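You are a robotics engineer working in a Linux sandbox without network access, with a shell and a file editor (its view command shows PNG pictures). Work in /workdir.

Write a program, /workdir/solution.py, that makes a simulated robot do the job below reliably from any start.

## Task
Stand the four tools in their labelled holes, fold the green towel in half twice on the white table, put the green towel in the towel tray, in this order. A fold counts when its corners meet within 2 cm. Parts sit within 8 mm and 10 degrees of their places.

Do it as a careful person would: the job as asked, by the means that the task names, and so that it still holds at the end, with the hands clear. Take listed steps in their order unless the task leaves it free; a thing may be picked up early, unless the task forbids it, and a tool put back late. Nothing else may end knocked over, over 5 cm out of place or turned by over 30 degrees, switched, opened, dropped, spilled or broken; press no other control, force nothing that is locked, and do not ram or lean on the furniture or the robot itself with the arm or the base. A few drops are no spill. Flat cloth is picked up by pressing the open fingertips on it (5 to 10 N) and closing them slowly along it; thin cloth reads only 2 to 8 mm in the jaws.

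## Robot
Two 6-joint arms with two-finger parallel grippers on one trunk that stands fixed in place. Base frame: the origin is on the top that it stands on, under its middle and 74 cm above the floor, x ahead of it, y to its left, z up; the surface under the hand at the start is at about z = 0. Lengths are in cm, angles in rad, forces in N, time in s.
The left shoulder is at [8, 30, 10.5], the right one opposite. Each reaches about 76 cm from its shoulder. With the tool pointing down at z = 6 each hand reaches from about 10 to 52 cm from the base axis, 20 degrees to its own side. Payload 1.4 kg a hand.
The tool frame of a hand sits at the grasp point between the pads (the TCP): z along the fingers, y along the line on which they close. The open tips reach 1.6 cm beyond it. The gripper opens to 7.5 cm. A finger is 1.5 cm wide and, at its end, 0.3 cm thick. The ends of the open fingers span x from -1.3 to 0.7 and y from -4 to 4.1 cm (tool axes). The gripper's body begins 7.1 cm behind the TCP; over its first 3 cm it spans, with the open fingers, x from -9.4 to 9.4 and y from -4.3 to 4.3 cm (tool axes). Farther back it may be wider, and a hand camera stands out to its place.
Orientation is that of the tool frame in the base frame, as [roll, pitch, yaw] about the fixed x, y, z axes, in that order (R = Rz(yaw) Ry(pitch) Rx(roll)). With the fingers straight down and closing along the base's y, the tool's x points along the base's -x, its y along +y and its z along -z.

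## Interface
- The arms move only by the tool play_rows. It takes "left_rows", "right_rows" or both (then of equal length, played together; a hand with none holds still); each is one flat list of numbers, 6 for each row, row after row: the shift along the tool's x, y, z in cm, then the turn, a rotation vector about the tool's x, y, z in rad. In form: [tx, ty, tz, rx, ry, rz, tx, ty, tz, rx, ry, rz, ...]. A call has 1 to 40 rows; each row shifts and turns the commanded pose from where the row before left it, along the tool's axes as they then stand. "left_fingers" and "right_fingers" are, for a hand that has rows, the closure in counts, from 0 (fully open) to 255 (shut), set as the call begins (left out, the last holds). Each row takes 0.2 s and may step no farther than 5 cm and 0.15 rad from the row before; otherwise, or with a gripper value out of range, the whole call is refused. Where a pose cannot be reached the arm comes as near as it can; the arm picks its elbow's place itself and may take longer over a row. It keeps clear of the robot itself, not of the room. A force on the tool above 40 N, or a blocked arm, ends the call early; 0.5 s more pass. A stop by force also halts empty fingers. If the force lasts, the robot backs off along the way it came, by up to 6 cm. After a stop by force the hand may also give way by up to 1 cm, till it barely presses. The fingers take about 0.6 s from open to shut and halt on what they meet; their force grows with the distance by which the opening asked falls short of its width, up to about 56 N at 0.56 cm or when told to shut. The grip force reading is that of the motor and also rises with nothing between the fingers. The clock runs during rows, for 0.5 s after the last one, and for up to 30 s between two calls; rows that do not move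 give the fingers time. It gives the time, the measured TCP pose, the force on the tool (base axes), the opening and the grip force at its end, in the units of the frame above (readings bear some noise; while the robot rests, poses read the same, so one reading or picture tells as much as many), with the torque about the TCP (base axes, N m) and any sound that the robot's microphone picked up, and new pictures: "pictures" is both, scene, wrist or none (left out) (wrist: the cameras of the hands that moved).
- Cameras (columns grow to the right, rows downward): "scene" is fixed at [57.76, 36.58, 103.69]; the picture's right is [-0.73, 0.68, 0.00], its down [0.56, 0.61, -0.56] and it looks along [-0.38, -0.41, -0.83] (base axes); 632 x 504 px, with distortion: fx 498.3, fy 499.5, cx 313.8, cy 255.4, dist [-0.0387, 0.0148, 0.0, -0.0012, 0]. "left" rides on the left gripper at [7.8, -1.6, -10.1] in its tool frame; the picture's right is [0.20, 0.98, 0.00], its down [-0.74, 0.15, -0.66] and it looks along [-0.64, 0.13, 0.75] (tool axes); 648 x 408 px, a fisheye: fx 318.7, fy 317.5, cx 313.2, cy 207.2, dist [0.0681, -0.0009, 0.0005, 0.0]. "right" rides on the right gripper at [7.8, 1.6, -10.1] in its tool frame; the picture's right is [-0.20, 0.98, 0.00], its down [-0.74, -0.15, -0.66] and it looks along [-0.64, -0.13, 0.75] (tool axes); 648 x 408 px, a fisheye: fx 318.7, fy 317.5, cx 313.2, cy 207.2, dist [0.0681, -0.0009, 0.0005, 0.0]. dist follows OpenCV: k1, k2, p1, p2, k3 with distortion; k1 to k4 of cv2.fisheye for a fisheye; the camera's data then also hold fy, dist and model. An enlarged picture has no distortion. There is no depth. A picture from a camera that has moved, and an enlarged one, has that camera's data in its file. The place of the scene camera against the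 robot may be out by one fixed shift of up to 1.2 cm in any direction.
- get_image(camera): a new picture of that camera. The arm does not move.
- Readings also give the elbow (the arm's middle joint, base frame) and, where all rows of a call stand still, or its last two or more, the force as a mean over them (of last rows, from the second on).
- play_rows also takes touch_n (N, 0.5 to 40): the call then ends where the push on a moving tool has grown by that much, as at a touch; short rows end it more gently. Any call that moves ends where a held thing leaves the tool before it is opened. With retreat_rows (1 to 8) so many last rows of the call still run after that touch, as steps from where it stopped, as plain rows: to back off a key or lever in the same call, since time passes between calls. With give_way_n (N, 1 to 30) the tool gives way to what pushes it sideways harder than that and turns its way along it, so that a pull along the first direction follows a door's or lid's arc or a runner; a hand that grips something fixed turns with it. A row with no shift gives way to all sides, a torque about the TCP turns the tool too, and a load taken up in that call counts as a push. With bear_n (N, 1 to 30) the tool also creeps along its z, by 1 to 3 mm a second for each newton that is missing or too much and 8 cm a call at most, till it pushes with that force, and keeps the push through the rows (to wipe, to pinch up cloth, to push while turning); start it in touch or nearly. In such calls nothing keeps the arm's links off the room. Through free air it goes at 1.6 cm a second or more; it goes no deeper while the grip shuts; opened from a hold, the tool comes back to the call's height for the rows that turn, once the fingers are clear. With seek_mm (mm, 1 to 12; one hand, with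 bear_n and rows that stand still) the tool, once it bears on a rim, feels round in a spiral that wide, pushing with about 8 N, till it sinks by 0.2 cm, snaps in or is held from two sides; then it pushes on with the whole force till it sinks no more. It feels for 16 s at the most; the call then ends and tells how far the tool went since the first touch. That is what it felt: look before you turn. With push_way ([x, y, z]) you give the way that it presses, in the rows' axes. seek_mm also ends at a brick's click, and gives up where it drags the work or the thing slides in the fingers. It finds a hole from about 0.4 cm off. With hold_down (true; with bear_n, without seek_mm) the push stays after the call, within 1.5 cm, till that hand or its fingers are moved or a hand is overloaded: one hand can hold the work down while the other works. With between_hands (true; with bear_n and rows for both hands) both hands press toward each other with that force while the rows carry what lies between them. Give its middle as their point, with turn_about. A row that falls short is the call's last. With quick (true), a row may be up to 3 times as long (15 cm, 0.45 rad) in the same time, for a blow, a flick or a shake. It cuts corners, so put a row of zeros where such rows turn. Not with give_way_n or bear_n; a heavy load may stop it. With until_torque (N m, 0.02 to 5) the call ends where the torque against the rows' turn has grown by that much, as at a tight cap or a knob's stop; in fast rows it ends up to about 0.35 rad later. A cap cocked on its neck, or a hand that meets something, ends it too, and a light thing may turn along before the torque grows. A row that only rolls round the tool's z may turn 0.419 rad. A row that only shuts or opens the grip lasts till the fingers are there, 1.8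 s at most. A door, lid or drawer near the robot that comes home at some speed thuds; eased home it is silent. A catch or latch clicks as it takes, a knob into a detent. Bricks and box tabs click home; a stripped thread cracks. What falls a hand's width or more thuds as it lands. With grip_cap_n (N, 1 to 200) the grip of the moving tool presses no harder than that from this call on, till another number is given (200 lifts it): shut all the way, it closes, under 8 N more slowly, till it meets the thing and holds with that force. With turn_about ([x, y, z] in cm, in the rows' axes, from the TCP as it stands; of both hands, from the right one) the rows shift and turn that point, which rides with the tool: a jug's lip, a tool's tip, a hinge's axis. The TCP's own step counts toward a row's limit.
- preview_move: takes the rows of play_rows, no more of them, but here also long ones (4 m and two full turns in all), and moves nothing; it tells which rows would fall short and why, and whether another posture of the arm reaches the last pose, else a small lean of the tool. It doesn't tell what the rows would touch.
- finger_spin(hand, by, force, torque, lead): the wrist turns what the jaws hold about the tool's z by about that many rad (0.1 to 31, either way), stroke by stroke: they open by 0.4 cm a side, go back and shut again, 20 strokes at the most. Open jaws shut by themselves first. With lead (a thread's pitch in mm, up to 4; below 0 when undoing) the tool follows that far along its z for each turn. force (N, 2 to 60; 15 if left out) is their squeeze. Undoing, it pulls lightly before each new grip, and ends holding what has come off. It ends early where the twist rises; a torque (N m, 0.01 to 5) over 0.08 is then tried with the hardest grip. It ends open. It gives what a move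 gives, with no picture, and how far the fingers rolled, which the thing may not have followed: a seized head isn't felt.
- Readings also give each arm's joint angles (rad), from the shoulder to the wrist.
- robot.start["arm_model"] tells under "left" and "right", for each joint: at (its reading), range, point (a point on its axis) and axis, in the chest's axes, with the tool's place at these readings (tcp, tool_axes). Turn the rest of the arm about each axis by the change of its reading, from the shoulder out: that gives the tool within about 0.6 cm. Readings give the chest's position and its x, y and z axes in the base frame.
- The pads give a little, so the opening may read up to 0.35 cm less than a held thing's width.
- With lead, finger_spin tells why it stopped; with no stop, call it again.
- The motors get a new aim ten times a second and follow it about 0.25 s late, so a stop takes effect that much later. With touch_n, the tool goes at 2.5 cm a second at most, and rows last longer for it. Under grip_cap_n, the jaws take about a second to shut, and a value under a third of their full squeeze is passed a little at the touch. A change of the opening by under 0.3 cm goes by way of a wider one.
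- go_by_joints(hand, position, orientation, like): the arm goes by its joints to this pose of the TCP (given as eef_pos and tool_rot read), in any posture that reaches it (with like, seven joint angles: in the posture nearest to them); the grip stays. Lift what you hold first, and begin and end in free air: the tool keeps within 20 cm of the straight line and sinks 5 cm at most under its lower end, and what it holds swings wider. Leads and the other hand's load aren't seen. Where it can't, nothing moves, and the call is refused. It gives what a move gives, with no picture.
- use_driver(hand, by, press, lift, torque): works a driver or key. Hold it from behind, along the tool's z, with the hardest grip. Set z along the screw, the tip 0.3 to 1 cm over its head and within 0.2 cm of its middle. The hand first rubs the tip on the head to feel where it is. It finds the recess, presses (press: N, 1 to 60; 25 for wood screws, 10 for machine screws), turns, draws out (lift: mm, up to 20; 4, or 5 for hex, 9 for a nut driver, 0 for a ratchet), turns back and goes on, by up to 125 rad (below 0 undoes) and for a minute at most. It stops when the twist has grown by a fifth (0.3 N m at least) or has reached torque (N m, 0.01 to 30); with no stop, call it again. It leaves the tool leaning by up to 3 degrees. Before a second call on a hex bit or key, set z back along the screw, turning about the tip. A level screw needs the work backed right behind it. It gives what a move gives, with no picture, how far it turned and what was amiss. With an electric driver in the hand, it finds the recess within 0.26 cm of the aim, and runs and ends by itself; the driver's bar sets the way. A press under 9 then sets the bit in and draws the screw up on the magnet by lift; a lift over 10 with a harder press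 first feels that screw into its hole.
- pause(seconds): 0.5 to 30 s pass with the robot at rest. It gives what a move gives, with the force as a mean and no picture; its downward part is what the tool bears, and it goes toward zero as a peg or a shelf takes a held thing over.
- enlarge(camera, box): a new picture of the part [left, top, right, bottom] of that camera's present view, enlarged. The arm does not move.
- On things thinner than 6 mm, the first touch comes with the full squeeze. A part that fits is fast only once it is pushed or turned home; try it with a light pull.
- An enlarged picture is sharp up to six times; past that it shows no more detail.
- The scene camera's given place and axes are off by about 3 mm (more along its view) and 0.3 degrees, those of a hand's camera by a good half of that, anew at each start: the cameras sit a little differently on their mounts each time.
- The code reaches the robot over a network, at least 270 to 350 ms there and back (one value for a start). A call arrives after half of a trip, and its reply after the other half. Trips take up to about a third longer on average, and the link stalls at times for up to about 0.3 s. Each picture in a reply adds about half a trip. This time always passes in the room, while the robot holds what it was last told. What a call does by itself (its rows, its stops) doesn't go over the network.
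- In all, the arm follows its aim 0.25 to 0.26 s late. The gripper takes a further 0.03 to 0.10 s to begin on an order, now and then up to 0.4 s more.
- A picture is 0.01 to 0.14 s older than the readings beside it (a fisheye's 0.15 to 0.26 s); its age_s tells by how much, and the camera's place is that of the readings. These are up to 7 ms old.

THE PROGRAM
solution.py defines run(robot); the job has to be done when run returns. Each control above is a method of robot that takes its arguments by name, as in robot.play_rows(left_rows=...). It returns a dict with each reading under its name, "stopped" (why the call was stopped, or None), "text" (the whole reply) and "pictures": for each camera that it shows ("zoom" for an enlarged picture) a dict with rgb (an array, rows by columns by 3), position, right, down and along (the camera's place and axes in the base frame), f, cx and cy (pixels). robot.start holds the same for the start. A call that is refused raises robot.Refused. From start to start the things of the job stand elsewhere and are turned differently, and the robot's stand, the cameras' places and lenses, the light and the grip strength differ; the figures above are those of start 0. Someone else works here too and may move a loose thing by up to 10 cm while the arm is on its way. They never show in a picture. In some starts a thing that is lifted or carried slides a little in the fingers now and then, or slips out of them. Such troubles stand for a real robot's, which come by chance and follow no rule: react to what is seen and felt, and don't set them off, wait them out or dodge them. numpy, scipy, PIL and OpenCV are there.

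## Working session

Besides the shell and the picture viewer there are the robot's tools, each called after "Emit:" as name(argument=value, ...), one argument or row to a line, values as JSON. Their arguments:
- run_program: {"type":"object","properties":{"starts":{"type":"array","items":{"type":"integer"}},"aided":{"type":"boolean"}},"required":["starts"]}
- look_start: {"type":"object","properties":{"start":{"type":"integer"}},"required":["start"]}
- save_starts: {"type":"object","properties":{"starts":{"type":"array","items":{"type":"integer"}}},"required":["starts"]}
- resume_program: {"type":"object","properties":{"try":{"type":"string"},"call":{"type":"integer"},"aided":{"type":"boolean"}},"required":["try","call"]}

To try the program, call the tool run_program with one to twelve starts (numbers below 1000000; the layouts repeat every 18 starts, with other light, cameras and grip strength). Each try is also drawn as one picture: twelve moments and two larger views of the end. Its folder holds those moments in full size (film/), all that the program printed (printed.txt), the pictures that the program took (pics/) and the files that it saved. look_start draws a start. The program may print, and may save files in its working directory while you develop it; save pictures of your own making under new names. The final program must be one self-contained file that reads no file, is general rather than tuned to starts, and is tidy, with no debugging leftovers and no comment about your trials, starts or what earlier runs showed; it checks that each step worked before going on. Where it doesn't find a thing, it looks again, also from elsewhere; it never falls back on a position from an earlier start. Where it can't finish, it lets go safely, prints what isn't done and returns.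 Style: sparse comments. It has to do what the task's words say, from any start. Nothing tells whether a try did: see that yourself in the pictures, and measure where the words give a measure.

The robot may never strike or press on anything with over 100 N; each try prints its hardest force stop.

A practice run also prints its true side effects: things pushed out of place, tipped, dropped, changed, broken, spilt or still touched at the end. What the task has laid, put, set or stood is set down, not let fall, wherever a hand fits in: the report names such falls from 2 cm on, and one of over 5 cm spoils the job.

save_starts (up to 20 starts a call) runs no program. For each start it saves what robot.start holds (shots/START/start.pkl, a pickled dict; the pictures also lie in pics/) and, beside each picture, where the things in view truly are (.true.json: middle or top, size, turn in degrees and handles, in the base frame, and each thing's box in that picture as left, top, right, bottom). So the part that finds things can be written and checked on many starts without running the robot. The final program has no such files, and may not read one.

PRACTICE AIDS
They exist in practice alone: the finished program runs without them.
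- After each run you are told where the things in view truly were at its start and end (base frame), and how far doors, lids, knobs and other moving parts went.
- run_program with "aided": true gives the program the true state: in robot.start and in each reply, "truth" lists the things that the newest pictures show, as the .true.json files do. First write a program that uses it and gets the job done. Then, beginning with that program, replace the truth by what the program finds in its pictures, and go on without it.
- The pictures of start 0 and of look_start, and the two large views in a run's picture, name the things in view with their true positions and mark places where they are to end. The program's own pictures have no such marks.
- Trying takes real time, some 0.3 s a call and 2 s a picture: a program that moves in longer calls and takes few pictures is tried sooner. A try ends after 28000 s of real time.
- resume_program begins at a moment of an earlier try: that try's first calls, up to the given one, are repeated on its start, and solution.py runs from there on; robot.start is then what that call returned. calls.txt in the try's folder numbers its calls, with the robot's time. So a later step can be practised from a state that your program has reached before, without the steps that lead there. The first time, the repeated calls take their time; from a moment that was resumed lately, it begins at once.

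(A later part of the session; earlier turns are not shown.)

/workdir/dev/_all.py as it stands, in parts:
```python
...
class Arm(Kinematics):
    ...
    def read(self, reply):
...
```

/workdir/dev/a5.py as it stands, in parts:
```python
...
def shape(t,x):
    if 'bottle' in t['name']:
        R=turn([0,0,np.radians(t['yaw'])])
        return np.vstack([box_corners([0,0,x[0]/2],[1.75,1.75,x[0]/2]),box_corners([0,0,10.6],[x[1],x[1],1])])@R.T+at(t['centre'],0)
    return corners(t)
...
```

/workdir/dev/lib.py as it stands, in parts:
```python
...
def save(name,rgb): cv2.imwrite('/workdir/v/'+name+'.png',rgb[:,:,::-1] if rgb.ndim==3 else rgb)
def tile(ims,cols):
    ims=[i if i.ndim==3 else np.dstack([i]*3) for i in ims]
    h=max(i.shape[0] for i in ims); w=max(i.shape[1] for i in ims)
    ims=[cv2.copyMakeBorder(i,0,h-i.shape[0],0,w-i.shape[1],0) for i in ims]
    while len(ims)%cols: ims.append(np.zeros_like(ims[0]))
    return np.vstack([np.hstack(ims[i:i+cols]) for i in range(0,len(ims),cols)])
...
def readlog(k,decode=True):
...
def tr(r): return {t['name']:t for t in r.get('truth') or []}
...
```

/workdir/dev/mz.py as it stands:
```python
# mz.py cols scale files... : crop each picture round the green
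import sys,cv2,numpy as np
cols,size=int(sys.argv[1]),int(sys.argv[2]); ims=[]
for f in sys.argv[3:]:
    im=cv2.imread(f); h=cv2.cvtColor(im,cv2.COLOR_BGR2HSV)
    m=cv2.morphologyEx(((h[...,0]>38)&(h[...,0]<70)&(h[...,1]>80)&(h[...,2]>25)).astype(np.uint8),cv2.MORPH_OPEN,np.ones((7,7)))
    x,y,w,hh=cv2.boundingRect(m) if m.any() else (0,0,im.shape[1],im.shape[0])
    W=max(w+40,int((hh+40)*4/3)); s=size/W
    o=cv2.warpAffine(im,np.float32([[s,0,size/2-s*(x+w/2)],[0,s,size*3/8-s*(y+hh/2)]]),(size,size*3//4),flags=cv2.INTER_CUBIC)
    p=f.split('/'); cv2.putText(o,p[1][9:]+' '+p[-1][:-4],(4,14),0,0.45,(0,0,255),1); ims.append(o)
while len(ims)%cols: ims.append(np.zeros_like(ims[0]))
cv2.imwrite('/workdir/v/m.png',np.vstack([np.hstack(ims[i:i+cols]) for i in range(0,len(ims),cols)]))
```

Emit:
resume_program(
  try="032_start4",
  call=306,
  aided=true,
)

```text
start 4: the program ran to its end; ended at 803 s after 56 calls; force stops 0; side effects: none; picture: runs/046_start4/film.png
truly, at the start (base frame, cm): plate cleaner bottle middle [26.1, -28.1, 5.8], turned 116.0 degrees; bed glue tube middle [33.8, -38.1, 4.6], turned 105.0 degrees; nozzle needle tube middle [26.3, -47.2, 3.7], turned 93.0 degrees; nozzle brush middle [32.8, -53.0, 1.0], turned -110.0 degrees; green towel middle [26.6, -9.2, 1.6], its own corners [[21.3, -13.7, 0.1], [30.3, -19.5, 1.0], [28.5, 3.7, 0.1], [23.9, 1.1, 0.1]], 24% lying open; white table top [15.5, -14.0, 0.0], turned -90.0 degrees; tray top [30.0, 16.4, 0.4], turned 87.0 degrees; red motor plug middle [35.3, 43.8, 0.6], turned -180.0 degrees; towel tray middle [30.0, 16.4, 1.3], turned 87.0 degrees; blue motor plug middle [40.0, 48.8, 0.6], turned -180.0 degrees; green motor plug middle [25.9, 44.8, 0.6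], turned -180.0 degrees; yellow motor plug middle [30.6, 49.8, 0.6], turned -180.0 degrees
truly, at the end (base frame, cm): plate cleaner bottle middle [15.6, -53.2, 6.2], turned 45.0 degrees; bed glue tube middle [15.5, -48.3, 5.0], turned 55.0 degrees; nozzle needle tube middle [15.6, -43.8, 4.1], turned 63.0 degrees; nozzle brush middle [15.4, -39.3, 6.9], turned -17.0 degrees; green towel middle [30.1, 16.4, 1.2], its own corners [[39.6, 9.9, 3.4], [37.8, 12.6, 3.2], [38.8, 11.4, 1.7], [37.8, 10.0, 1.3]], 24% lying open; white table top [15.5, -14.0, 0.0], turned -90.0 degrees; tray top [30.0, 16.4, 0.4], turned 87.0 degrees; green motor plug middle [25.9, 44.8, 0.6], turned -180.0 degrees; towel tray middle [30.0, 16.4, 1.3], turned 87.0 degrees; red motor plug middle [35.3, 43.8, 0.6], turned -180.0 degrees; yellow motor plug middle [30.6, 49.8, 0.6], turned -180.0 degrees; blue motor plug middle [40.0, 48.8, 0.6], turned -180.0 degrees; wiring chart middle [-3.4, 66.0, 13.3], turned 90.0 degrees
36.9, 0.1], [36.2, -36.0, 0.1], [33.7, 3.2, 0.1], [34.5, 2.0, 0.7]], 0.5, 1.9)
[6 696s] == fold_twice [0, 0, 0, 1, 0, 0]
[6 696s]   crease 25 [14.21 14.12 14.12 14.12 14.17 14.36 14.17 14.42 14.81]
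[6 696s] strip? [15.98 40.04  0.  ] 0.962 [14.04 14.52] (([-0.7,  0.9,  0. ]), ([-0.8,  1.2, -0.6]), ([-2.4, 38.9,  0.6]), 'max 40.2 40.2')
[8 701s] match [ 0.4 -0.2] 0.96
[11 708s]   share right 0.901 0.206 9.46
[12 710s]   share right 0.839 1.523 7.89
[13 711s]   share right -1.152 2.897 9.12
[14 713s]   share right -0.889 2.668 9.74
[15 714s]   share right -0.317 2.268 9.06
[16 714s] match [ 0.4 -0.3] 0.941
[17 720s] shut [('right', 0.59, ([-0.2 ,  0.13]), (-0.155))]
[19 723s] gripped [0.25]
[21 726s] far end [35.06  1.43 20.14  0.57] [[35.6, -21.2, 15.8], [33.9, -20.7, 16.2], [34.2, 1.3, 0.1], [35.0, 0.1, 0.7]]
[23 729s] match [0.1 1.3] 0.941
[25 732s] match [0.6 1. ] 0.934
[27 734s]   crease 25 [19.28 19.38 19.28 19.18 18.94 18.89 18.74 18.64 18.19]
[27 734s] crease [19.6  18.32] [([30.08, -2.43,  1.88])] [[35.4, -3.9, 2.9], [33.8, -2.9, 3.2], [34.2, 1.4, 0.2], [35.3, 0.3, 1.0]]
[31 743s] tray [29.9 16.   0. ] 177.617 0.733
[32 743s] 297 [([20.4, -15.7], 109), ([36.8, -17.1], 107), ([34.0, 1.7], 104), ([20.5, 0.3], 92)] ([[35.2, 1.5, 2.5], [33.5, -0.4, 1.2], [34.2, 1.4, 0.1], [35.9, 0.2, 1.1]], 0.25, 4.4)
[32 743s] == put_away [0, 0, 0, 1, 1, 0]
[32 743s] pack? [16.86 19.87  0.  ] 0.887 rel [[0.5, 0.8, 1.3], [-1.2, -1.1, -0.0], [-0.5, 0.7, -1.1], [1.2, -0.5, -0.1]] max 2.5 2.9
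[34 750s] match [ 1.9 -0.3] 0.937
[37 757s]   share left -0.816 -0.378 8.41
[38 759s]   share left -0.8 -2.382 8.93
[39 760s]   share left 0.798 -3.926 8.77
[40 762s]   share left 0.12 -3.697 8.14
[41 762s] match [ 1.8 -0.5] 0.932
[42 766s] shut [('left', 2.22, ([0.03, 0.05]), (0.148))]
[44 769s] gripped [0.49]
[44 769s] held [[34.9, 0.5, 1.9], [32.9, -0.7, 2.4], [33.1, 0.3, 0.9], [35.2, 1.0, 1.6]]
[46 773s] tray [29.9 16.   0. ] 177.617 0.735
[48 781s] hanging [0.41] [[20.1, 11.9, 20.7], [19.0, 14.4, 20.7], [20.4, 13.3, 19.9], [21.1, 12.1, 19.9]]
[55 800s] tray [30. 16.  0.] 177.044 0.739
[56 800s] 288 [([19.1, 10.1], 106), ([38.1, 10.5], 97), ([38.5, 23.2], 111), ([19.9, 24.3], 101)] ([[39.6, 9.9, 3.4], [37.8, 12.6, 3.2], [38.8, 11.4, 1.7], [37.8, 10.0, 1.3]], 0.24, 4.2)
[56 800s] == lies_in_tray [0, 0, 0, 1, 1, 1]
[56 800s] tray? [11.24  8.54  0.  ] [20.  15.2  0. ] 0.948 rel [[1.1, -1.1, 1.0], [-0.7, 1.6, 0.8], [0.3, 0.4, -0.7], [-0.7, -1.0, -1.1]] max 3.2 3.3
real time 311 cpu 8
```

```bash
cd /workdir; d=$(ls -d runs/* | tail -1); python3 dev/mz.py 3 480 $(ls $d/pics/*.png | sort -V | grep -v scene | tail -9)
```

```text
(no output)
```

View /workdir/v/m.png

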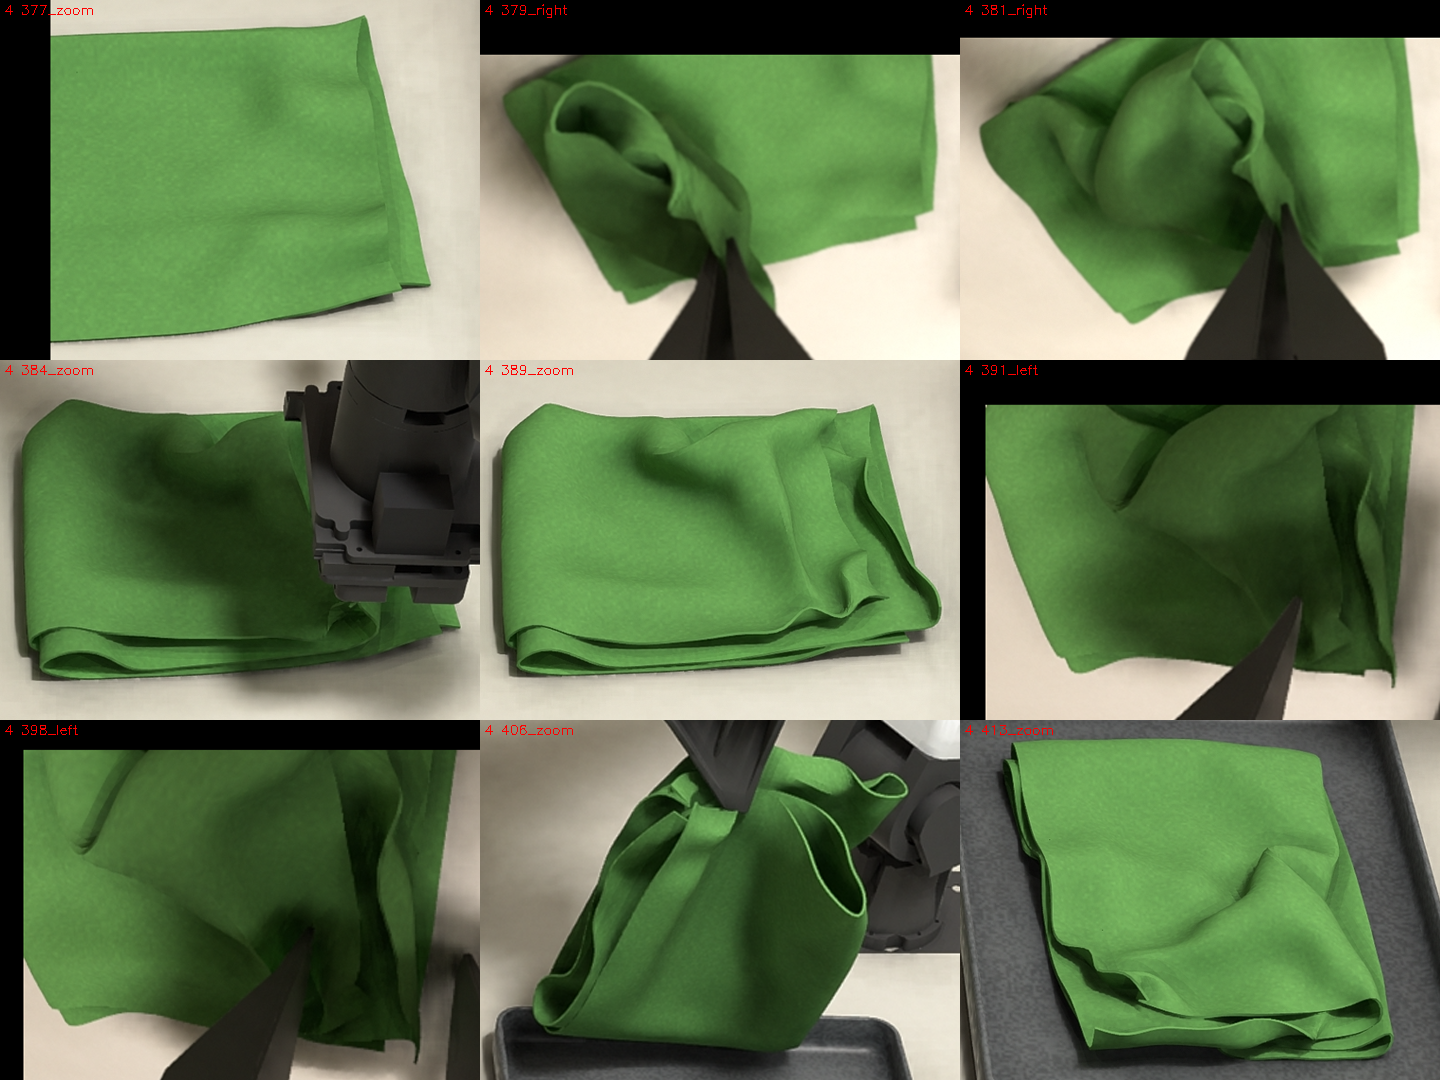

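```bash
cd /workdir; ls runs/032_start4/pics/*zoom.png | sort -V | tr '\n' ' ' | sed 's#runs/032_start4/pics/##g'; grep -n "==" runs/032_start4/printed.txt | head; python3 - <<'EOF'
exec(open('/workdir/dev/lib.py').read())
L=readlog(32)
ims=[]
for e in L:
    if e[1]=='enlarge':
        t=tr(e[3]).get('green towel')
        if t and t['lies_open']>0.55 and t['top_z']<8: print(e[0],t['lies_open'],t['top_z'],t['own_corners']); ims.append(cv2.resize(e[3]['pictures']['zoom']['rgb'],None,fx=720/e[3]['pictures']['zoom']['rgb'].shape[1],fy=720/e[3]['pictures']['zoom']['rgb'].shape[1]))
save('m',tile(ims[-2:],2))
EOF
```

```text
104_zoom.png 121_zoom.png 145_zoom.png 166_zoom.png 189_zoom.png 211_zoom.png 233_zoom.png 257_zoom.png 284_zoom.png 311_zoom.png 348_zoom.png 375_zoom.png 4:[5 168s] == spread [0, 0, 1, 0, 0, 0, 0]
5:[5 168s] == open_flap [0, 1, 1, 0, 0, 0, 0]
7:[5 168s] == lay_by_diagonal [1, 1, 1, 0, 0, 0, 0]
32:[80 350s] == open_flap [1, 1, 0, 0, 0, 0, 0]
41:[100 400s] == open_flap [1, 2, 0, 0, 0, 0, 0]
50:[121 446s] == open_flap [1, 3, 0, 0, 0, 0, 0]
59:[144 495s] == open_flap [1, 4, 0, 0, 0, 0, 0]
67:[169 554s] == spread [1, 4, 1, 0, 0, 0, 0]
74:[195 613s] == fold_once [1, 4, 1, 1, 0, 0, 0]
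91:[230 687s] == fold_twice [1, 4, 1, 1, 1, 0, 0]
80 0.58 2.4 [[41.7, -21.7, 0.6], [23.0, -42.7, 0.1], [28.8, -6.8, 0.3], [12.1, 2.9, 0.9]]
100 0.6 2.5 [[42.4, -21.5, 0.4], [23.6, -42.0, 0.1], [28.8, -6.7, 0.2], [12.4, 2.9, 0.2]]
121 0.6 2.6 [[42.9, -22.0, 0.5], [24.1, -41.8, 0.1], [29.1, -6.6, 0.2], [13.2, 2.4, 0.1]]
144 0.59 2.5 [[43.3, -22.0, 0.5], [24.0, -41.6, 0.1], [29.4, -6.5, 0.2], [13.5, 2.5, 0.1]]
169 0.84 2.5 [[49.5, -34.9, 0.2], [21.1, -35.2, 0.1], [24.4, 3.9, 0.1], [45.9, 3.7, 0.1]]
195 0.93 1.6 [[47.4, -35.9, 0.1], [19.0, -35.2, 0.1], [19.0, 3.3, 0.8], [46.3, 3.3, 0.8]]
```

View /workdir/v/m.png

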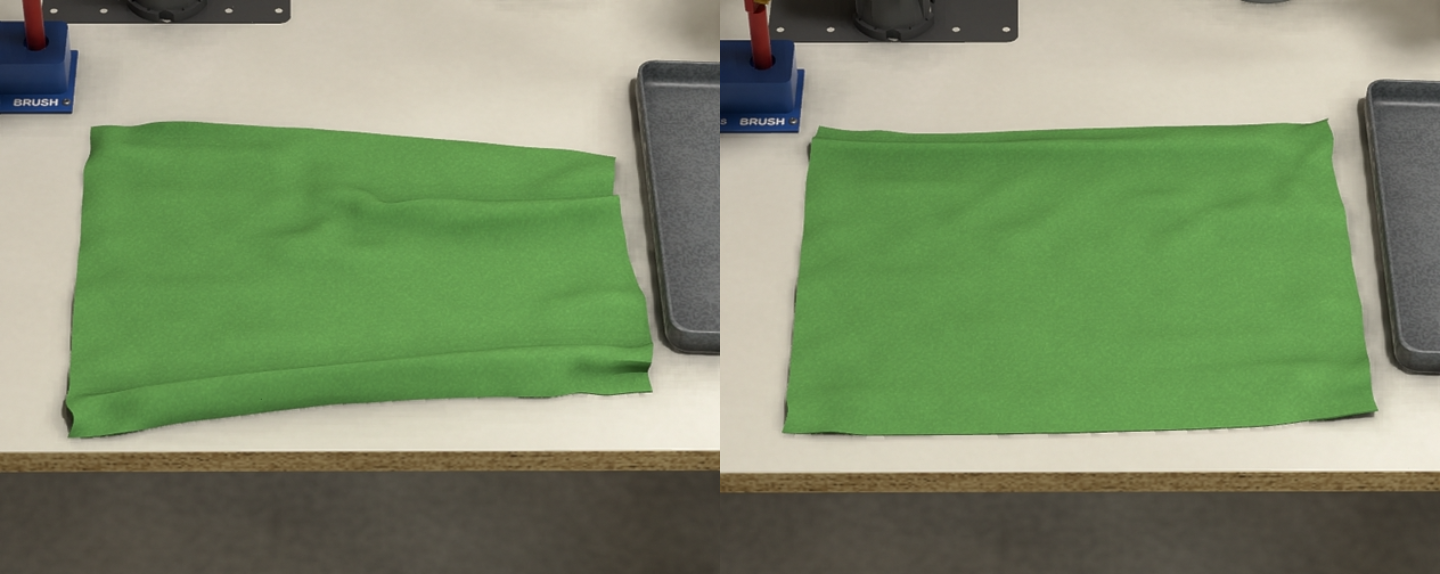

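```bash
cd /workdir; sed -n '7,73p' runs/032_start4/printed.txt | grep -v "tray\|match" | cut -c1-210; cat dev/e3.py; sed -n '/^class ToolJob/,/def survey/p' src/50_tools.py
```

```text
[5 168s] == lay_by_diagonal [1, 1, 1, 0, 0, 0, 0]
[12 191s] shut [('right', 2.18, array([0.7 , 0.47, 0.38]))]
[16 202s] hangs 21.376 ([[27.1, -1.1, 54.9], [26.6, -2.9, 46.2], [31.3, 3.5, 30.3], [21.8, -2.6, 30.0]], 0.1, 57.1)
[19 209s] 295 [([24.9, -20.2], 113), ([44.4, 0.2], 106), ([36.9, 1.6], 89), ([26.6, -7.1], 89), ([25.8, -16.3], 132)] ([[38.5, -17.8, 9.5], [29.1, -19.1, 11.1], [26.2, -7.0, 0.1], [37.1, 1.7, 0.7]], 0.27, 15.5)
[19 209s] trail 26.826 [36.89  1.63  0.  ]
[33 238s] shut [('right', 1.06, array([-0.06,  0.35,  0.39]))]
[37 248s] hangs 42.491 ([[27.2, -10.1, 18.4], [29.9, 4.8, 8.3], [23.7, -7.4, 26.9], [26.2, -2.2, 47.7]], 0.13, 51.6)
[40 254s] 426 [([15.9, -40.6], 76), ([20.6, -43.3], 129), ([40.4, -38.3], 130), ([42.1, -9.0], 129), ([37.7, -7.8], 98)] ([[31.0, -30.8, 1.1], [37.6, -7.7, 0.4], [37.9, -38.8, 0.1], [36.9, -36.6, 22.2]], 0.28, 
[40 254s] trail 41.742 [37.67 -7.83  0.  ]
[52 285s] shut [('right', 0.26, array([0.07, 0.49, 0.24]))]
[56 295s] hangs 45.83 ([[24.0, -3.3, 24.7], [26.4, -2.3, 46.8], [17.8, -2.8, 15.1], [28.9, 2.2, 4.8]], 0.14, 50.1)
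[59 301s] 464 [([15.2, -45.1], 42), ([34.9, -44.7], 134), ([38.9, -42.4], 130), ([42.3, -10.5], 111), ([34.8, -10.7], 103), ([29.7, -23.6], 98)] ([[31.9, -42.5, 0.3], [36.5, -40.1, 23.2], [29.2, -23.7, 0.1], [3
[59 301s] trail 43.125 [ 34.82 -10.7    0.  ]
[68 324s] shut [('left', 0.27, array([ 0.69, -0.71,  0.47]))]
[71 332s] hanging [array([38.55,  5.38, 22.9 ]), array([ 50.24, -35.25,  22.89])] ([[48.1, -21.1, 1.1], [48.9, -33.2, 22.9], [41.5, -3.8, 7.9], [36.9, 7.1, 24.4]], 0.16, 25.9)
[80 350s] 714 [([22.2, -42.5], 68), ([41.4, -21.7], 104), ([28.5, -7.0], 100), ([11.8, 2.7], 97), ([8.0, -3.9], 128)] ([[41.7, -21.7, 0.6], [23.0, -42.7, 0.1], [28.8, -6.8, 0.3], [12.1, 2.9, 0.9]], 0.58, 2.4)
[80 350s] == open_flap [1, 1, 0, 0, 0, 0, 0]
[80 350s] flaps [(array([11.83,  2.67]), array([ 41.37, -21.65]), 0.0728, np.float64(-0.37))]
[91 378s] shut [('left', 0.22, array([-0.06,  0.08,  0.33])), ('right', 0.27, array([ 0.98, -0.17,  0.25]))]
Trying again: the right hand cannot reach far enough
[100 400s] 730 [([22.9, -41.9], 65), ([42.0, -21.5], 98), ([28.5, -6.8], 113), ([12.7, 2.6], 118), ([8.0, -3.1], 131)] ([[42.4, -21.5, 0.4], [23.6, -42.0, 0.1], [28.8, -6.7, 0.2], [12.4, 2.9, 0.2]], 0.6, 2.5)
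[100 400s] == open_flap [1, 2, 0, 0, 0, 0, 0]
[100 400s] flaps [(array([12.67,  2.55]), array([ 42.04, -21.46]), 0.0282, np.float64(-0.36)), (array([ 8.  , -3.14]), array([ 42.04, -21.46]), 0.0081, np.float64(-0.27))]
[112 428s] shut [('left', 0.74, array([-0.43, -0.3 ,  0.4 ])), ('right', 0.28, array([ 1.02, -0.29,  0.28]))]
Trying again: the right hand cannot reach far enough
[121 446s] 724 [([23.7, -41.5], 63), ([42.4, -21.9], 101), ([28.9, -6.8], 123), ([13.5, 2.2], 121), ([8.6, -2.4], 122)] ([[42.9, -22.0, 0.5], [24.1, -41.8, 0.1], [29.1, -6.6, 0.2], [13.2, 2.4, 0.1]], 0.6, 2.6)
[121 446s] == open_flap [1, 3, 0, 0, 0, 0, 0]
[121 446s] flaps [(array([13.45,  2.16]), array([ 42.45, -21.87]), 0.013, np.float64(-0.37))]
[135 478s] shut [('left', 0.46, array([-0.33, -0.46,  0.36])), ('right', 0.26, array([ 1.13, -0.18,  0.31]))]
Trying again: the right hand cannot reach far enough
[144 495s] 719 [([23.7, -41.3], 62), ([42.9, -21.8], 98), ([29.1, -6.6], 118), ([13.6, 2.2], 122), ([9.0, -2.0], 127)] ([[43.3, -22.0, 0.5], [24.0, -41.6, 0.1], [29.4, -6.5, 0.2], [13.5, 2.5, 0.1]], 0.59, 2.5)
[144 495s] == open_flap [1, 4, 0, 0, 0, 0, 0]
[144 495s] flaps [(array([13.61,  2.22]), array([ 42.95, -21.82]), 0.0238, np.float64(-0.36))]
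[158 524s] shut [('left', 1.29, array([-0.39, -0.08,  0.39])), ('right', 0.73, array([-0.02,  0.14,  0.08]))]
[161 534s] hanging [array([13.96, -2.8 , 27.24]), array([ 16.81, -36.24,  26.2 ])] ([[16.6, -37.9, 26.9], [17.9, -34.3, 0.7], [12.6, 0.4, 5.5], [16.0, -0.7, 26.4]], 0.12, 30.0)
[169 554s] 980 [([21.6, -34.9], 100), ([49.3, -34.6], 96), ([45.9, 3.3], 105), ([24.7, 3.6], 97)] ([[49.5, -34.9, 0.2], [21.1, -35.2, 0.1], [24.4, 3.9, 0.1], [45.9, 3.7, 0.1]], 0.84, 2.5)
[169 554s] == spread [1, 4, 1, 0, 0, 0, 0]
[184 586s] shut [('left', 0.21, array([-0.07,  0.08,  0.22])), ('right', 0.47, array([ 0.12, -0.1 ,  0.04]))]
[187 594s] hanging [array([50.14,  1.53, 26.8 ]), array([ 51.61, -32.76,  26.73])] ([[53.4, -34.9, 1.8], [50.6, -35.3, 24.6], [49.5, 3.3, 27.0], [50.7, 3.5, 2.8]], 0.09, 27.9)
[195 613s] 1088 [([19.5, -35.0], 92), ([47.4, -35.5], 95), ([45.8, 3.2], 104), ([18.9, 3.2], 86)] ([[47.4, -35.9, 0.1], [19.0, -35.2, 0.1], [19.0, 3.3, 0.8], [46.3, 3.3, 0.8]], 0.93, 1.6)
def run(robot):
    rig = Rig(robot)
    rig.move({a: [a.eased(a.pose.raised(h)) for h in (3, 6)] for a in rig.arms})
    for a in rig.arms:
        rig.stand_aside(a, [a.base + [x, y, 0] for x in (-3, 3) for y in (-9, -6, 6, 9)])
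    rig.calibrate_scene()
    job = ToolJob(rig)
    try: job.run()
    finally:
        print(' ' * 1500); print(job.undone())
        for k, t in TRUTH.items():
            if 'tilt' in t and 'plug' not in k and 'motor' not in k: print(k, t['centre'], t['tilt'], t['foot_top_z'])
class ToolJob:
    def __init__(self, rig, heap=()):
        self.rig, self.arm, self.heap = rig, rig.right, list(heap)
        self.rack, self.loose, self.placed, self.held = None, {}, {}, None
        self.handled, self.failures = [], dict.fromkeys(TOOLS, 0)

    def others(self, tool=None):
        return {other: pose for other, pose in {**self.loose, **self.placed}.items() if other is not tool}

    def obstacles(self, without=None):
        found = [rod(pose.to_world(0.5 * UP), pose.to_world((tool.length - tool.radius + 0.2) * UP), tool.radius)
                 for tool, pose in self.others(without).items()]
        return found + ([] if self.rack is None else [block(self.rack, RACK_SOLIDS[1][0])])

    def space(self, opening, without=None, held=None):
        return Space(self.arm, self.obstacles(without) + self.heap, opening, held and load_of(without, held))

    def mouth(self, tool):
        return self.rack.to_world(HOLES[tool.hole])

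    def views(self):
        """Pictures of the table with the doubt in their camera's place, the handiest first."""
        for middle, half in (((29, -41), (20, 21)), ((28, 5), (22, 28)), ((0, -45), (16, 18))):
            spots = Map(np.subtract(middle, half), np.add(middle, half), 5.0).points(2)
            self.rig.stand_aside(self.arm, spots, self.obstacles() + self.heap)
            yield self.rig.zoom(box_corners(at(middle, 5), at(half, 5))), 0.0
        for yaw, reach in ((-0.6, 22), (-1.1, 18), (0.1, 24), (0.9, 24), (-0.4, 33), (-1.7, 18)):
            lookout = Pose(self.arm.base + reach * heading(yaw) + 22 * UP, pointing(yaw, 0.4))
            self.rig.travel(self.space(FULL_OPENING), lookout, jaws=FULL_OPENING, rest=1)
            yield self.rig.hand_view(self.arm), 0.5

    def survey(self):
```

```bash
cd /workdir && ls && wc -l src/*.py
```

```text
build.py
dev
m.py
mont.py
pics
runs
shots
solution.py
src
start0
v
   54 src/00_head.py
   95 src/10_camera.py
   64 src/12_colour.py
  104 src/20_arm.py
   84 src/22_fit.py
  118 src/24_room.py
  148 src/30_rig.py
  146 src/40_things.py
  375 src/50_tools.py
   31 src/55_tray.py
  116 src/60_cloth.py
  178 src/70_hands.py
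  265 src/80_towel.py
 1778 total
```

```bash
cd /workdir && cat src/80_towel.py
```

```text
WORK_AREA = Map([18, -50], [50, 6], 5.0).points()
TRAIL_START, TRAIL_WAY = vec(27, -2, 0), heading(-1.28)
AHEAD = heading(0)
# Of each fold: the distance from the crease to the lowest layer's edge, and the radius of the crease.
FIRST_FOLD, SECOND_FOLD = (14.2, 0.6), (19.7, 1.2)


def hanging_length(view, tip):
    """How far below the fingertip the hanging towel ends."""
    found = blobs(green_in(view) > 0.5, 200)
    if not found:
        raise Failed("the lifted towel is not to be seen")
    rays = view.rays(pixels_of(found[0]))
    ranges = rays[:, :2] @ (tip - view.pos)[:2] / (rays[:, :2] ** 2).sum(1)
    return tip[2] - view.pos[2] - (ranges * rays[:, 2]).min()


def crease_distances(shape, corners, way, fold):
    """How far the crease lies behind each of the two corners; None if it is hidden."""
    width, radius = fold
    parts = np.linspace(0.1, 0.9, 25)
    edge = corners[0] + parts[:, None] * (corners[1] - corners[0])
    starts = edge - (width - 3) * way
    crease = shape.rim_from(starts, -way)
    seen = (shape.depth(starts) > 0) & ~shape.view.hides(crease)
    if seen.sum() < 3:
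        return None
    slope = (shape.view.pos - crease) @ way / shape.view.pos[2]
    distances = (edge - crease) @ way - radius * (np.hypot(1, slope) + slope - 1)
    terms = np.vstack([np.c_[1 - parts, parts][seen], [0.05, -0.05]])
    note("  crease", seen.sum(), distances[seen][::3]) if VERBOSE else 0
    return np.linalg.lstsq(terms, np.r_[distances[seen], 0], rcond=None)[0]


class TowelJob:
    """Each step looks whether the towel lies as the step before should have left it, and declines if it does not."""

    def __init__(self, rig, obstacles):
        self.rig, self.left, self.right = rig, rig.left, rig.right
        self.hands, self.fixtures = Hands(rig), obstacles
        self.steps = [self.lay_by_diagonal, self.lay_by_edge, self.fold_once, self.fold_twice, self.put_away,
                      self.lies_in_tray]
        self.stage, self.tries = 2, [0] * len(self.steps)
        self.tray = None

    def run(self):
        for _ in range(28):
            try:
                self.advance(self.survey())
            except Failed as problem:
                print("Trying again:", problem)
                self.hands.let_go()
            if self.stage == len(self.steps):
                return

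    def undone(self):
        return ["the towel is not folded twice"] * (self.stage < 4) + ["the folded towel is not in the tray"] * (self.stage < 6)

    def advance(self, shape):
        show(shape)  #DEV
        while True:
            self.tries[self.stage] += 1
            dev_stage(self)  #DEV
            if (self.stage == 0 or self.tries[self.stage] <= 4) and self.steps[self.stage](shape):
                break
            self.stage -= 1
        self.stage += 1

    def survey(self):
        """Finds the towel and the tray, with the free arms out of the way."""
        rig, hands, spots = self.rig, self.hands, WORK_AREA
        for attempt in range(3):
            hands.obstacles = self.fixtures + ([] if self.tray is None else [block(self.tray, TRAY)])
            for arm in rig.arms:
                if arm not in hands.holding:
                    rig.stand_aside(arm, spots, hands.around(arm), always=not attempt)
            view = rig.scene_view()
            self.tray, shape = find_tray(view) or self.tray, find_towel(view)
            if shape is None:
                spots = Map(TABLE_LOW + [35 * attempt, 0], TABLE_HIGH - [35 * (attempt == 0), 0], 7.0).points()
                continue
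            spots = shape.rim[::12]
            if attempt or hands.holding or not view.hides(spots).any():
                hands.obstacles = self.fixtures + ([] if self.tray is None else [block(self.tray, TRAY)])
                return self.close_up(spots)
        raise Failed("the towel is not to be seen")

    def close_up(self, spots):
        shape = find_towel(self.rig.zoom(np.vstack([spots + 4 * quadrant for quadrant in QUADRANTS])))
        if shape is None:
            raise Failed("the towel is not to be seen")
        return shape

    def trail(self, arm):
        """Lets the towel hang from one hand and draws its end onto the table. That end is a corner."""
        hands = self.hands
        hands.carry({arm: [tip_of(arm) + 8 * UP, TRAIL_START + (TOWEL_DIAGONAL + 3) * UP]}, {arm: 0.8}, rest=3)
        length = np.clip(hanging_length(self.rig.scene_view(), tip_of(arm)), 20, TOWEL_DIAGONAL - 1.5)
        note("hangs", length, Cs())
        arc = ((0, 1.08), (0.15, 0.98), (0.45, 0.8), (0.85, 0.6), (0.87, 0.5))
        hands.carry({arm: [TRAIL_START + length * (out * TRAIL_WAY + up * UP) for out, up in arc]}, {arm: -0.1})
        shape = self.survey()
        show(shape)  #DEV
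        if not shape.corners():
            raise Failed("no corner shows")
        return shape, min(shape.corners(), key=lambda corner: corner.pos @ TRAIL_WAY + 3 * abs(corner.angle - 1.5))

    def at_corner(self, arm, corner):
        return self.hands.either_way(arm, corner.inset(2.2), bearing(corner.inward), 4.5, corner.inset(1.5))

    def lay_by_diagonal(self, shape):
        hands, left, right = self.hands, self.left, self.right
        self.tries[1:] = [0] * (len(self.steps) - 1)
        corners = sorted(shape.corners(3.0), key=lambda corner: corner.angle)
        options = [(arm, corner) for arm in (right, left) for corner in corners if self.at_corner(arm, corner)]
        if not options:
            raise Failed("the towel is out of reach")
        arm, corner = options[(self.tries[0] - 1) % min(len(options), 3)]
        if arm is left:
            hands.pinch(shape, {left: self.at_corner(left, corner)})
            hands.carry({left: [tip_of(left) + 40 * UP, vec(28, -12, 40), vec(28, -12, 6)]})
            hands.release()
            return True
        for _ in range(5):
            if not self.at_corner(right, corner):
                break
            hands.pinch(shape, {right: self.at_corner(right, corner)})
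            shape, corner = self.trail(right)
            length = 1.14 * norm(corner.pos - tip_of(right))
            note("trail", length, corner.pos)
            if length > TOWEL_DIAGONAL - 4.5 and self.at_corner(left, corner):
                hands.pinch(shape, {left: self.at_corner(left, corner)})
                along = heading(-1.29)
                ends = {left: vec(14, 1, 0), right: vec(14, 1, 0) + (TOWEL_DIAGONAL - 4.4) * along}
                hands.lay(ends, dict.fromkeys(ends, bearing(along)), heading(np.pi + 0.2), 21)
                hands.release()
                return True
            hands.carry({right: [at(corner.pos + 0.92 * length * TRAIL_WAY, 1.5)]})
            hands.release()
        raise Failed("the towel does not come apart")

    def lay_by_edge(self, shape):
        """Folded on its diagonal, the towel shows two flaps. The upper one has the long edge that can be seen."""
        hands, left, right = self.hands, self.left, self.right
        edges = [edge for edge in shape.edges(TOWEL_LONG, 4.5) if shape.area > 0.48 * TOWEL_AREA
                 and (edge.left.square and edge.free[:8].all() or edge.right.square and edge.free[-8:].all())]
        note("flaps", [(e.left.pos[:2], e.right.pos[:2], round(shape.seam(e), 4), round(unit(shape.view.pos - e.middle) @ e.inward, 2)) for e in edges])
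        edges.sort(key=lambda edge: edge.inward[0] - 2 if edge.free.all()
                   else -shape.seam(edge) - 0.01 * unit(shape.view.pos - edge.middle) @ edge.inward)
        for edge in edges:
            pinches = {arm: hands.either_way(arm, corner.inset(2.9), bearing(side * edge.along),
                                             3.5 if corner.square else 4.5, corner.inset(1.5))
                       for arm, corner, side in ((left, edge.left, 1), (right, edge.right, -1))}
            if all(pinches.values()):
                spots = hands.pinch(shape, pinches)
                along = heading(-1.51)
                ends = {left: vec(44, 0.5, 0), right: vec(44, 0.5, 0) + (norm(spots[left] - spots[right]) + 1) * along}
                hands.lay(ends, {left: bearing(along), right: bearing(-along)}, np.cross(UP, along), TOWEL_SHORT - 3, 1.5)
                hands.release(3.0)
                return True
        return False

    def turn_over(self, shape, corners, ends, way, fold):
        """Draws the raised half over the lying one, toward its corners, until the crease is in the middle, and lets go."""
        hands, (width, radius) = self.hands, fold
        ends = {arm: end + (hands.levels[arm] + radius + 0.8) * UP for arm, end in ends.items()}
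        nearest = {arm: np.argmin(cdist([end], corners)) for arm, end in ends.items()}
        offsets = dict.fromkeys(ends, 0.0)
        for back in (8, 4):
            hands.carry({arm: [end + offsets[arm] - back * way + (back - 2.5) * UP] for arm, end in ends.items()}, rest=1)
            for arm in ends:
                with suppress(Failed):
                    offsets[arm] = hands.offset(arm, shape, corners[nearest[arm]])
        ends = {arm: end + offsets[arm] - 1.6 * way for arm, end in ends.items()}
        hands.carry({arm: [end] for arm, end in ends.items()}, step=0.6)
        for attempt in range(3):
            distances = crease_distances(self.close_up(np.vstack([corners, corners - width * way])), corners, way, fold)
            note("crease", distances, [tip_of(arm) for arm in ends], Cs())
            pulls = np.full(2, 1.6 * (attempt == 0)) if distances is None else np.clip(1.8 * (distances - width), 0, 2.5)
            if max(pulls[nearest[arm]] for arm in ends) < 0.25:
                break
            ends = {arm: end + pulls[nearest[arm]] * way for arm, end in ends.items()}
            hands.carry({arm: [end] for arm, end in ends.items()}, step=0.6)
        hands.release(3.0)

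    def fold_once(self, shape):
        """Hangs the towel by its near edge, lays its lower half down and turns the upper half back onto that."""
        hands, left, right = self.hands, self.left, self.right
        edge = min(shape.edges(TOWEL_LONG, 2.0), key=lambda edge: edge.middle[0], default=None)
        if not (edge and edge.clean and edge.inward[0] > 0.7 and shape.area > 0.66 * TOWEL_AREA):
            return False
        sides = {left: (edge.left.pos, 1), right: (edge.right.pos, -1)}
        pinches = {arm: Pinch(corner + 1.8 * side * edge.along + 1.5 * edge.inward, bearing(side * edge.along), 3.6, corner)
                   for arm, (corner, side) in sides.items()}
        if not all(hands.stance(arm, pinch) for arm, pinch in pinches.items()):
            return False
        insets = {arm: (spot - sides[arm][0]) @ edge.along for arm, spot in hands.pinch(shape, pinches).items()}
        along = heading(-np.pi / 2)
        places = {left: vec(0, 2, 0) + (insets[left] - 0.4) * along, right: vec(0, 2, 0) + (TOWEL_LONG + insets[right] + 0.4) * along}
        hands.hang({arm: place + vec(43, 0, 27) for arm, place in places.items()}, {left: -np.pi / 2, right: np.pi / 2})
        hands.carry({arm: [place + vec(34, 0, 21), place + vec(22, 0, 12)] for arm, place in places.items()}, rest=1)
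        shape = self.close_up(np.array([place + x * AHEAD for place in places.values() for x in (26, 44)]))
        show(shape)  #DEV
        edge = max(shape.edges(TOWEL_LONG, 2.0), key=lambda edge: edge.middle[0], default=None)
        if not (edge and edge.clean and edge.middle[0] > 31):
            hands.lay({arm: place + 45 * AHEAD for arm, place in places.items()}, None, AHEAD, TOWEL_SHORT - 3, 1.5)
            raise Failed("the towel's lower edge does not lie straight")
        corners = np.array([edge.left.pos, edge.right.pos])
        ends = {arm: corner + insets[arm] * edge.along + 3.2 * edge.inward for arm, corner in zip((left, right), corners)}
        self.turn_over(shape, corners, ends, -edge.inward, FIRST_FOLD)
        return True

    def fold_twice(self, shape):
        """Takes the strip by the middle of its right end and turns that end onto the left one."""
        hands, right, strip = self.hands, self.right, Oblong(shape)
        way = strip.leftward
        widths = crease_distances(shape, np.array([strip.corner(1, 1), strip.corner(1, -1)]), strip.ahead, FIRST_FOLD)
        note("strip?", strip.size, strip.fill, widths, cdiff())
        if not (strip.fill > 0.88 and abs(strip.size[1] - TOWEL_LONG - 0.5) < 2 and abs(strip.size[0] - 15) < 2):
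            return False
        corner = strip.corner(1, -1)
        pinch = Pinch(corner - 5.6 * strip.ahead + 1.7 * way, bearing(strip.ahead), 5.6, corner)
        if not hands.stance(right, pinch):
            return False
        spot = hands.pinch(shape, {right: pinch})[right]
        hands.carry({right: [spot + 3.5 * way + 7 * UP, spot + 15 * way + 15 * UP]}, rest=1)
        far_end = np.array([strip.corner(1, 1), strip.corner(-1, 1)])
        shape = self.close_up(np.vstack([far_end, far_end - 10 * way]))
        starts = np.linspace(*far_end, 12)[2:7]
        far_end += np.median((shape.rim_from(starts - 6 * way, way) - starts) @ way) * way
        note("far end", far_end[:, :2].ravel(), Cs())
        end = far_end[0] + (spot - corner) @ strip.ahead * strip.ahead - 3.0 * way
        self.turn_over(shape, far_end, {right: end}, way, SECOND_FOLD)
        return True

    def put_away(self, shape):
        """Takes all four layers by their open end, so that the corners stay together, and lays them into the tray."""
        hands, left, pack = self.hands, self.left, Oblong(shape)
        note("pack?", pack.size, pack.fill, *spread4())
        if not (pack.fill > 0.85 and abs(pack.size[1] - 20) < 2 and abs(pack.size[0] - 15.5) < 2.5):
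            return False
        corner = pack.corner(1, 1)
        pinch = Pinch(corner - 6.3 * pack.ahead - 2.0 * pack.leftward, bearing(pack.ahead), 5.6, corner)
        if not hands.stance(left, pinch):
            return False
        if self.tray is None:
            raise Failed("the tray is not to be seen")
        spot = hands.pinch(shape, {left: pinch})[left]
        note("held", Cs())
        drop = SECOND_FOLD[0] - 3.5
        hands.carry({left: [spot - 3 * pack.leftward + 8 * UP, spot - 8 * pack.leftward + (drop + TRAY_HEIGHT + 4) * UP]})
        self.tray = find_tray(self.rig.scene_view()) or self.tray
        way = self.tray.rot[:, 0]
        end = self.tray.to_world([drop - SECOND_FOLD[0] / 2, -0.7, TRAY_FLOOR])
        hands.carry({left: [at(end - drop * way, tip_of(left)[2])]}, {left: bearing(way) - np.pi / 2})
        hands.lay({left: end}, None, way, drop, drag=0.5, low=0.3)
        hands.release(3.0)
        return True

    def lies_in_tray(self, shape):
        pack = Oblong(shape)
        note("tray?", abs(self.tray.to_local(shape.rim)).max(0), pack.size, pack.fill, *spread4())
        return True
```

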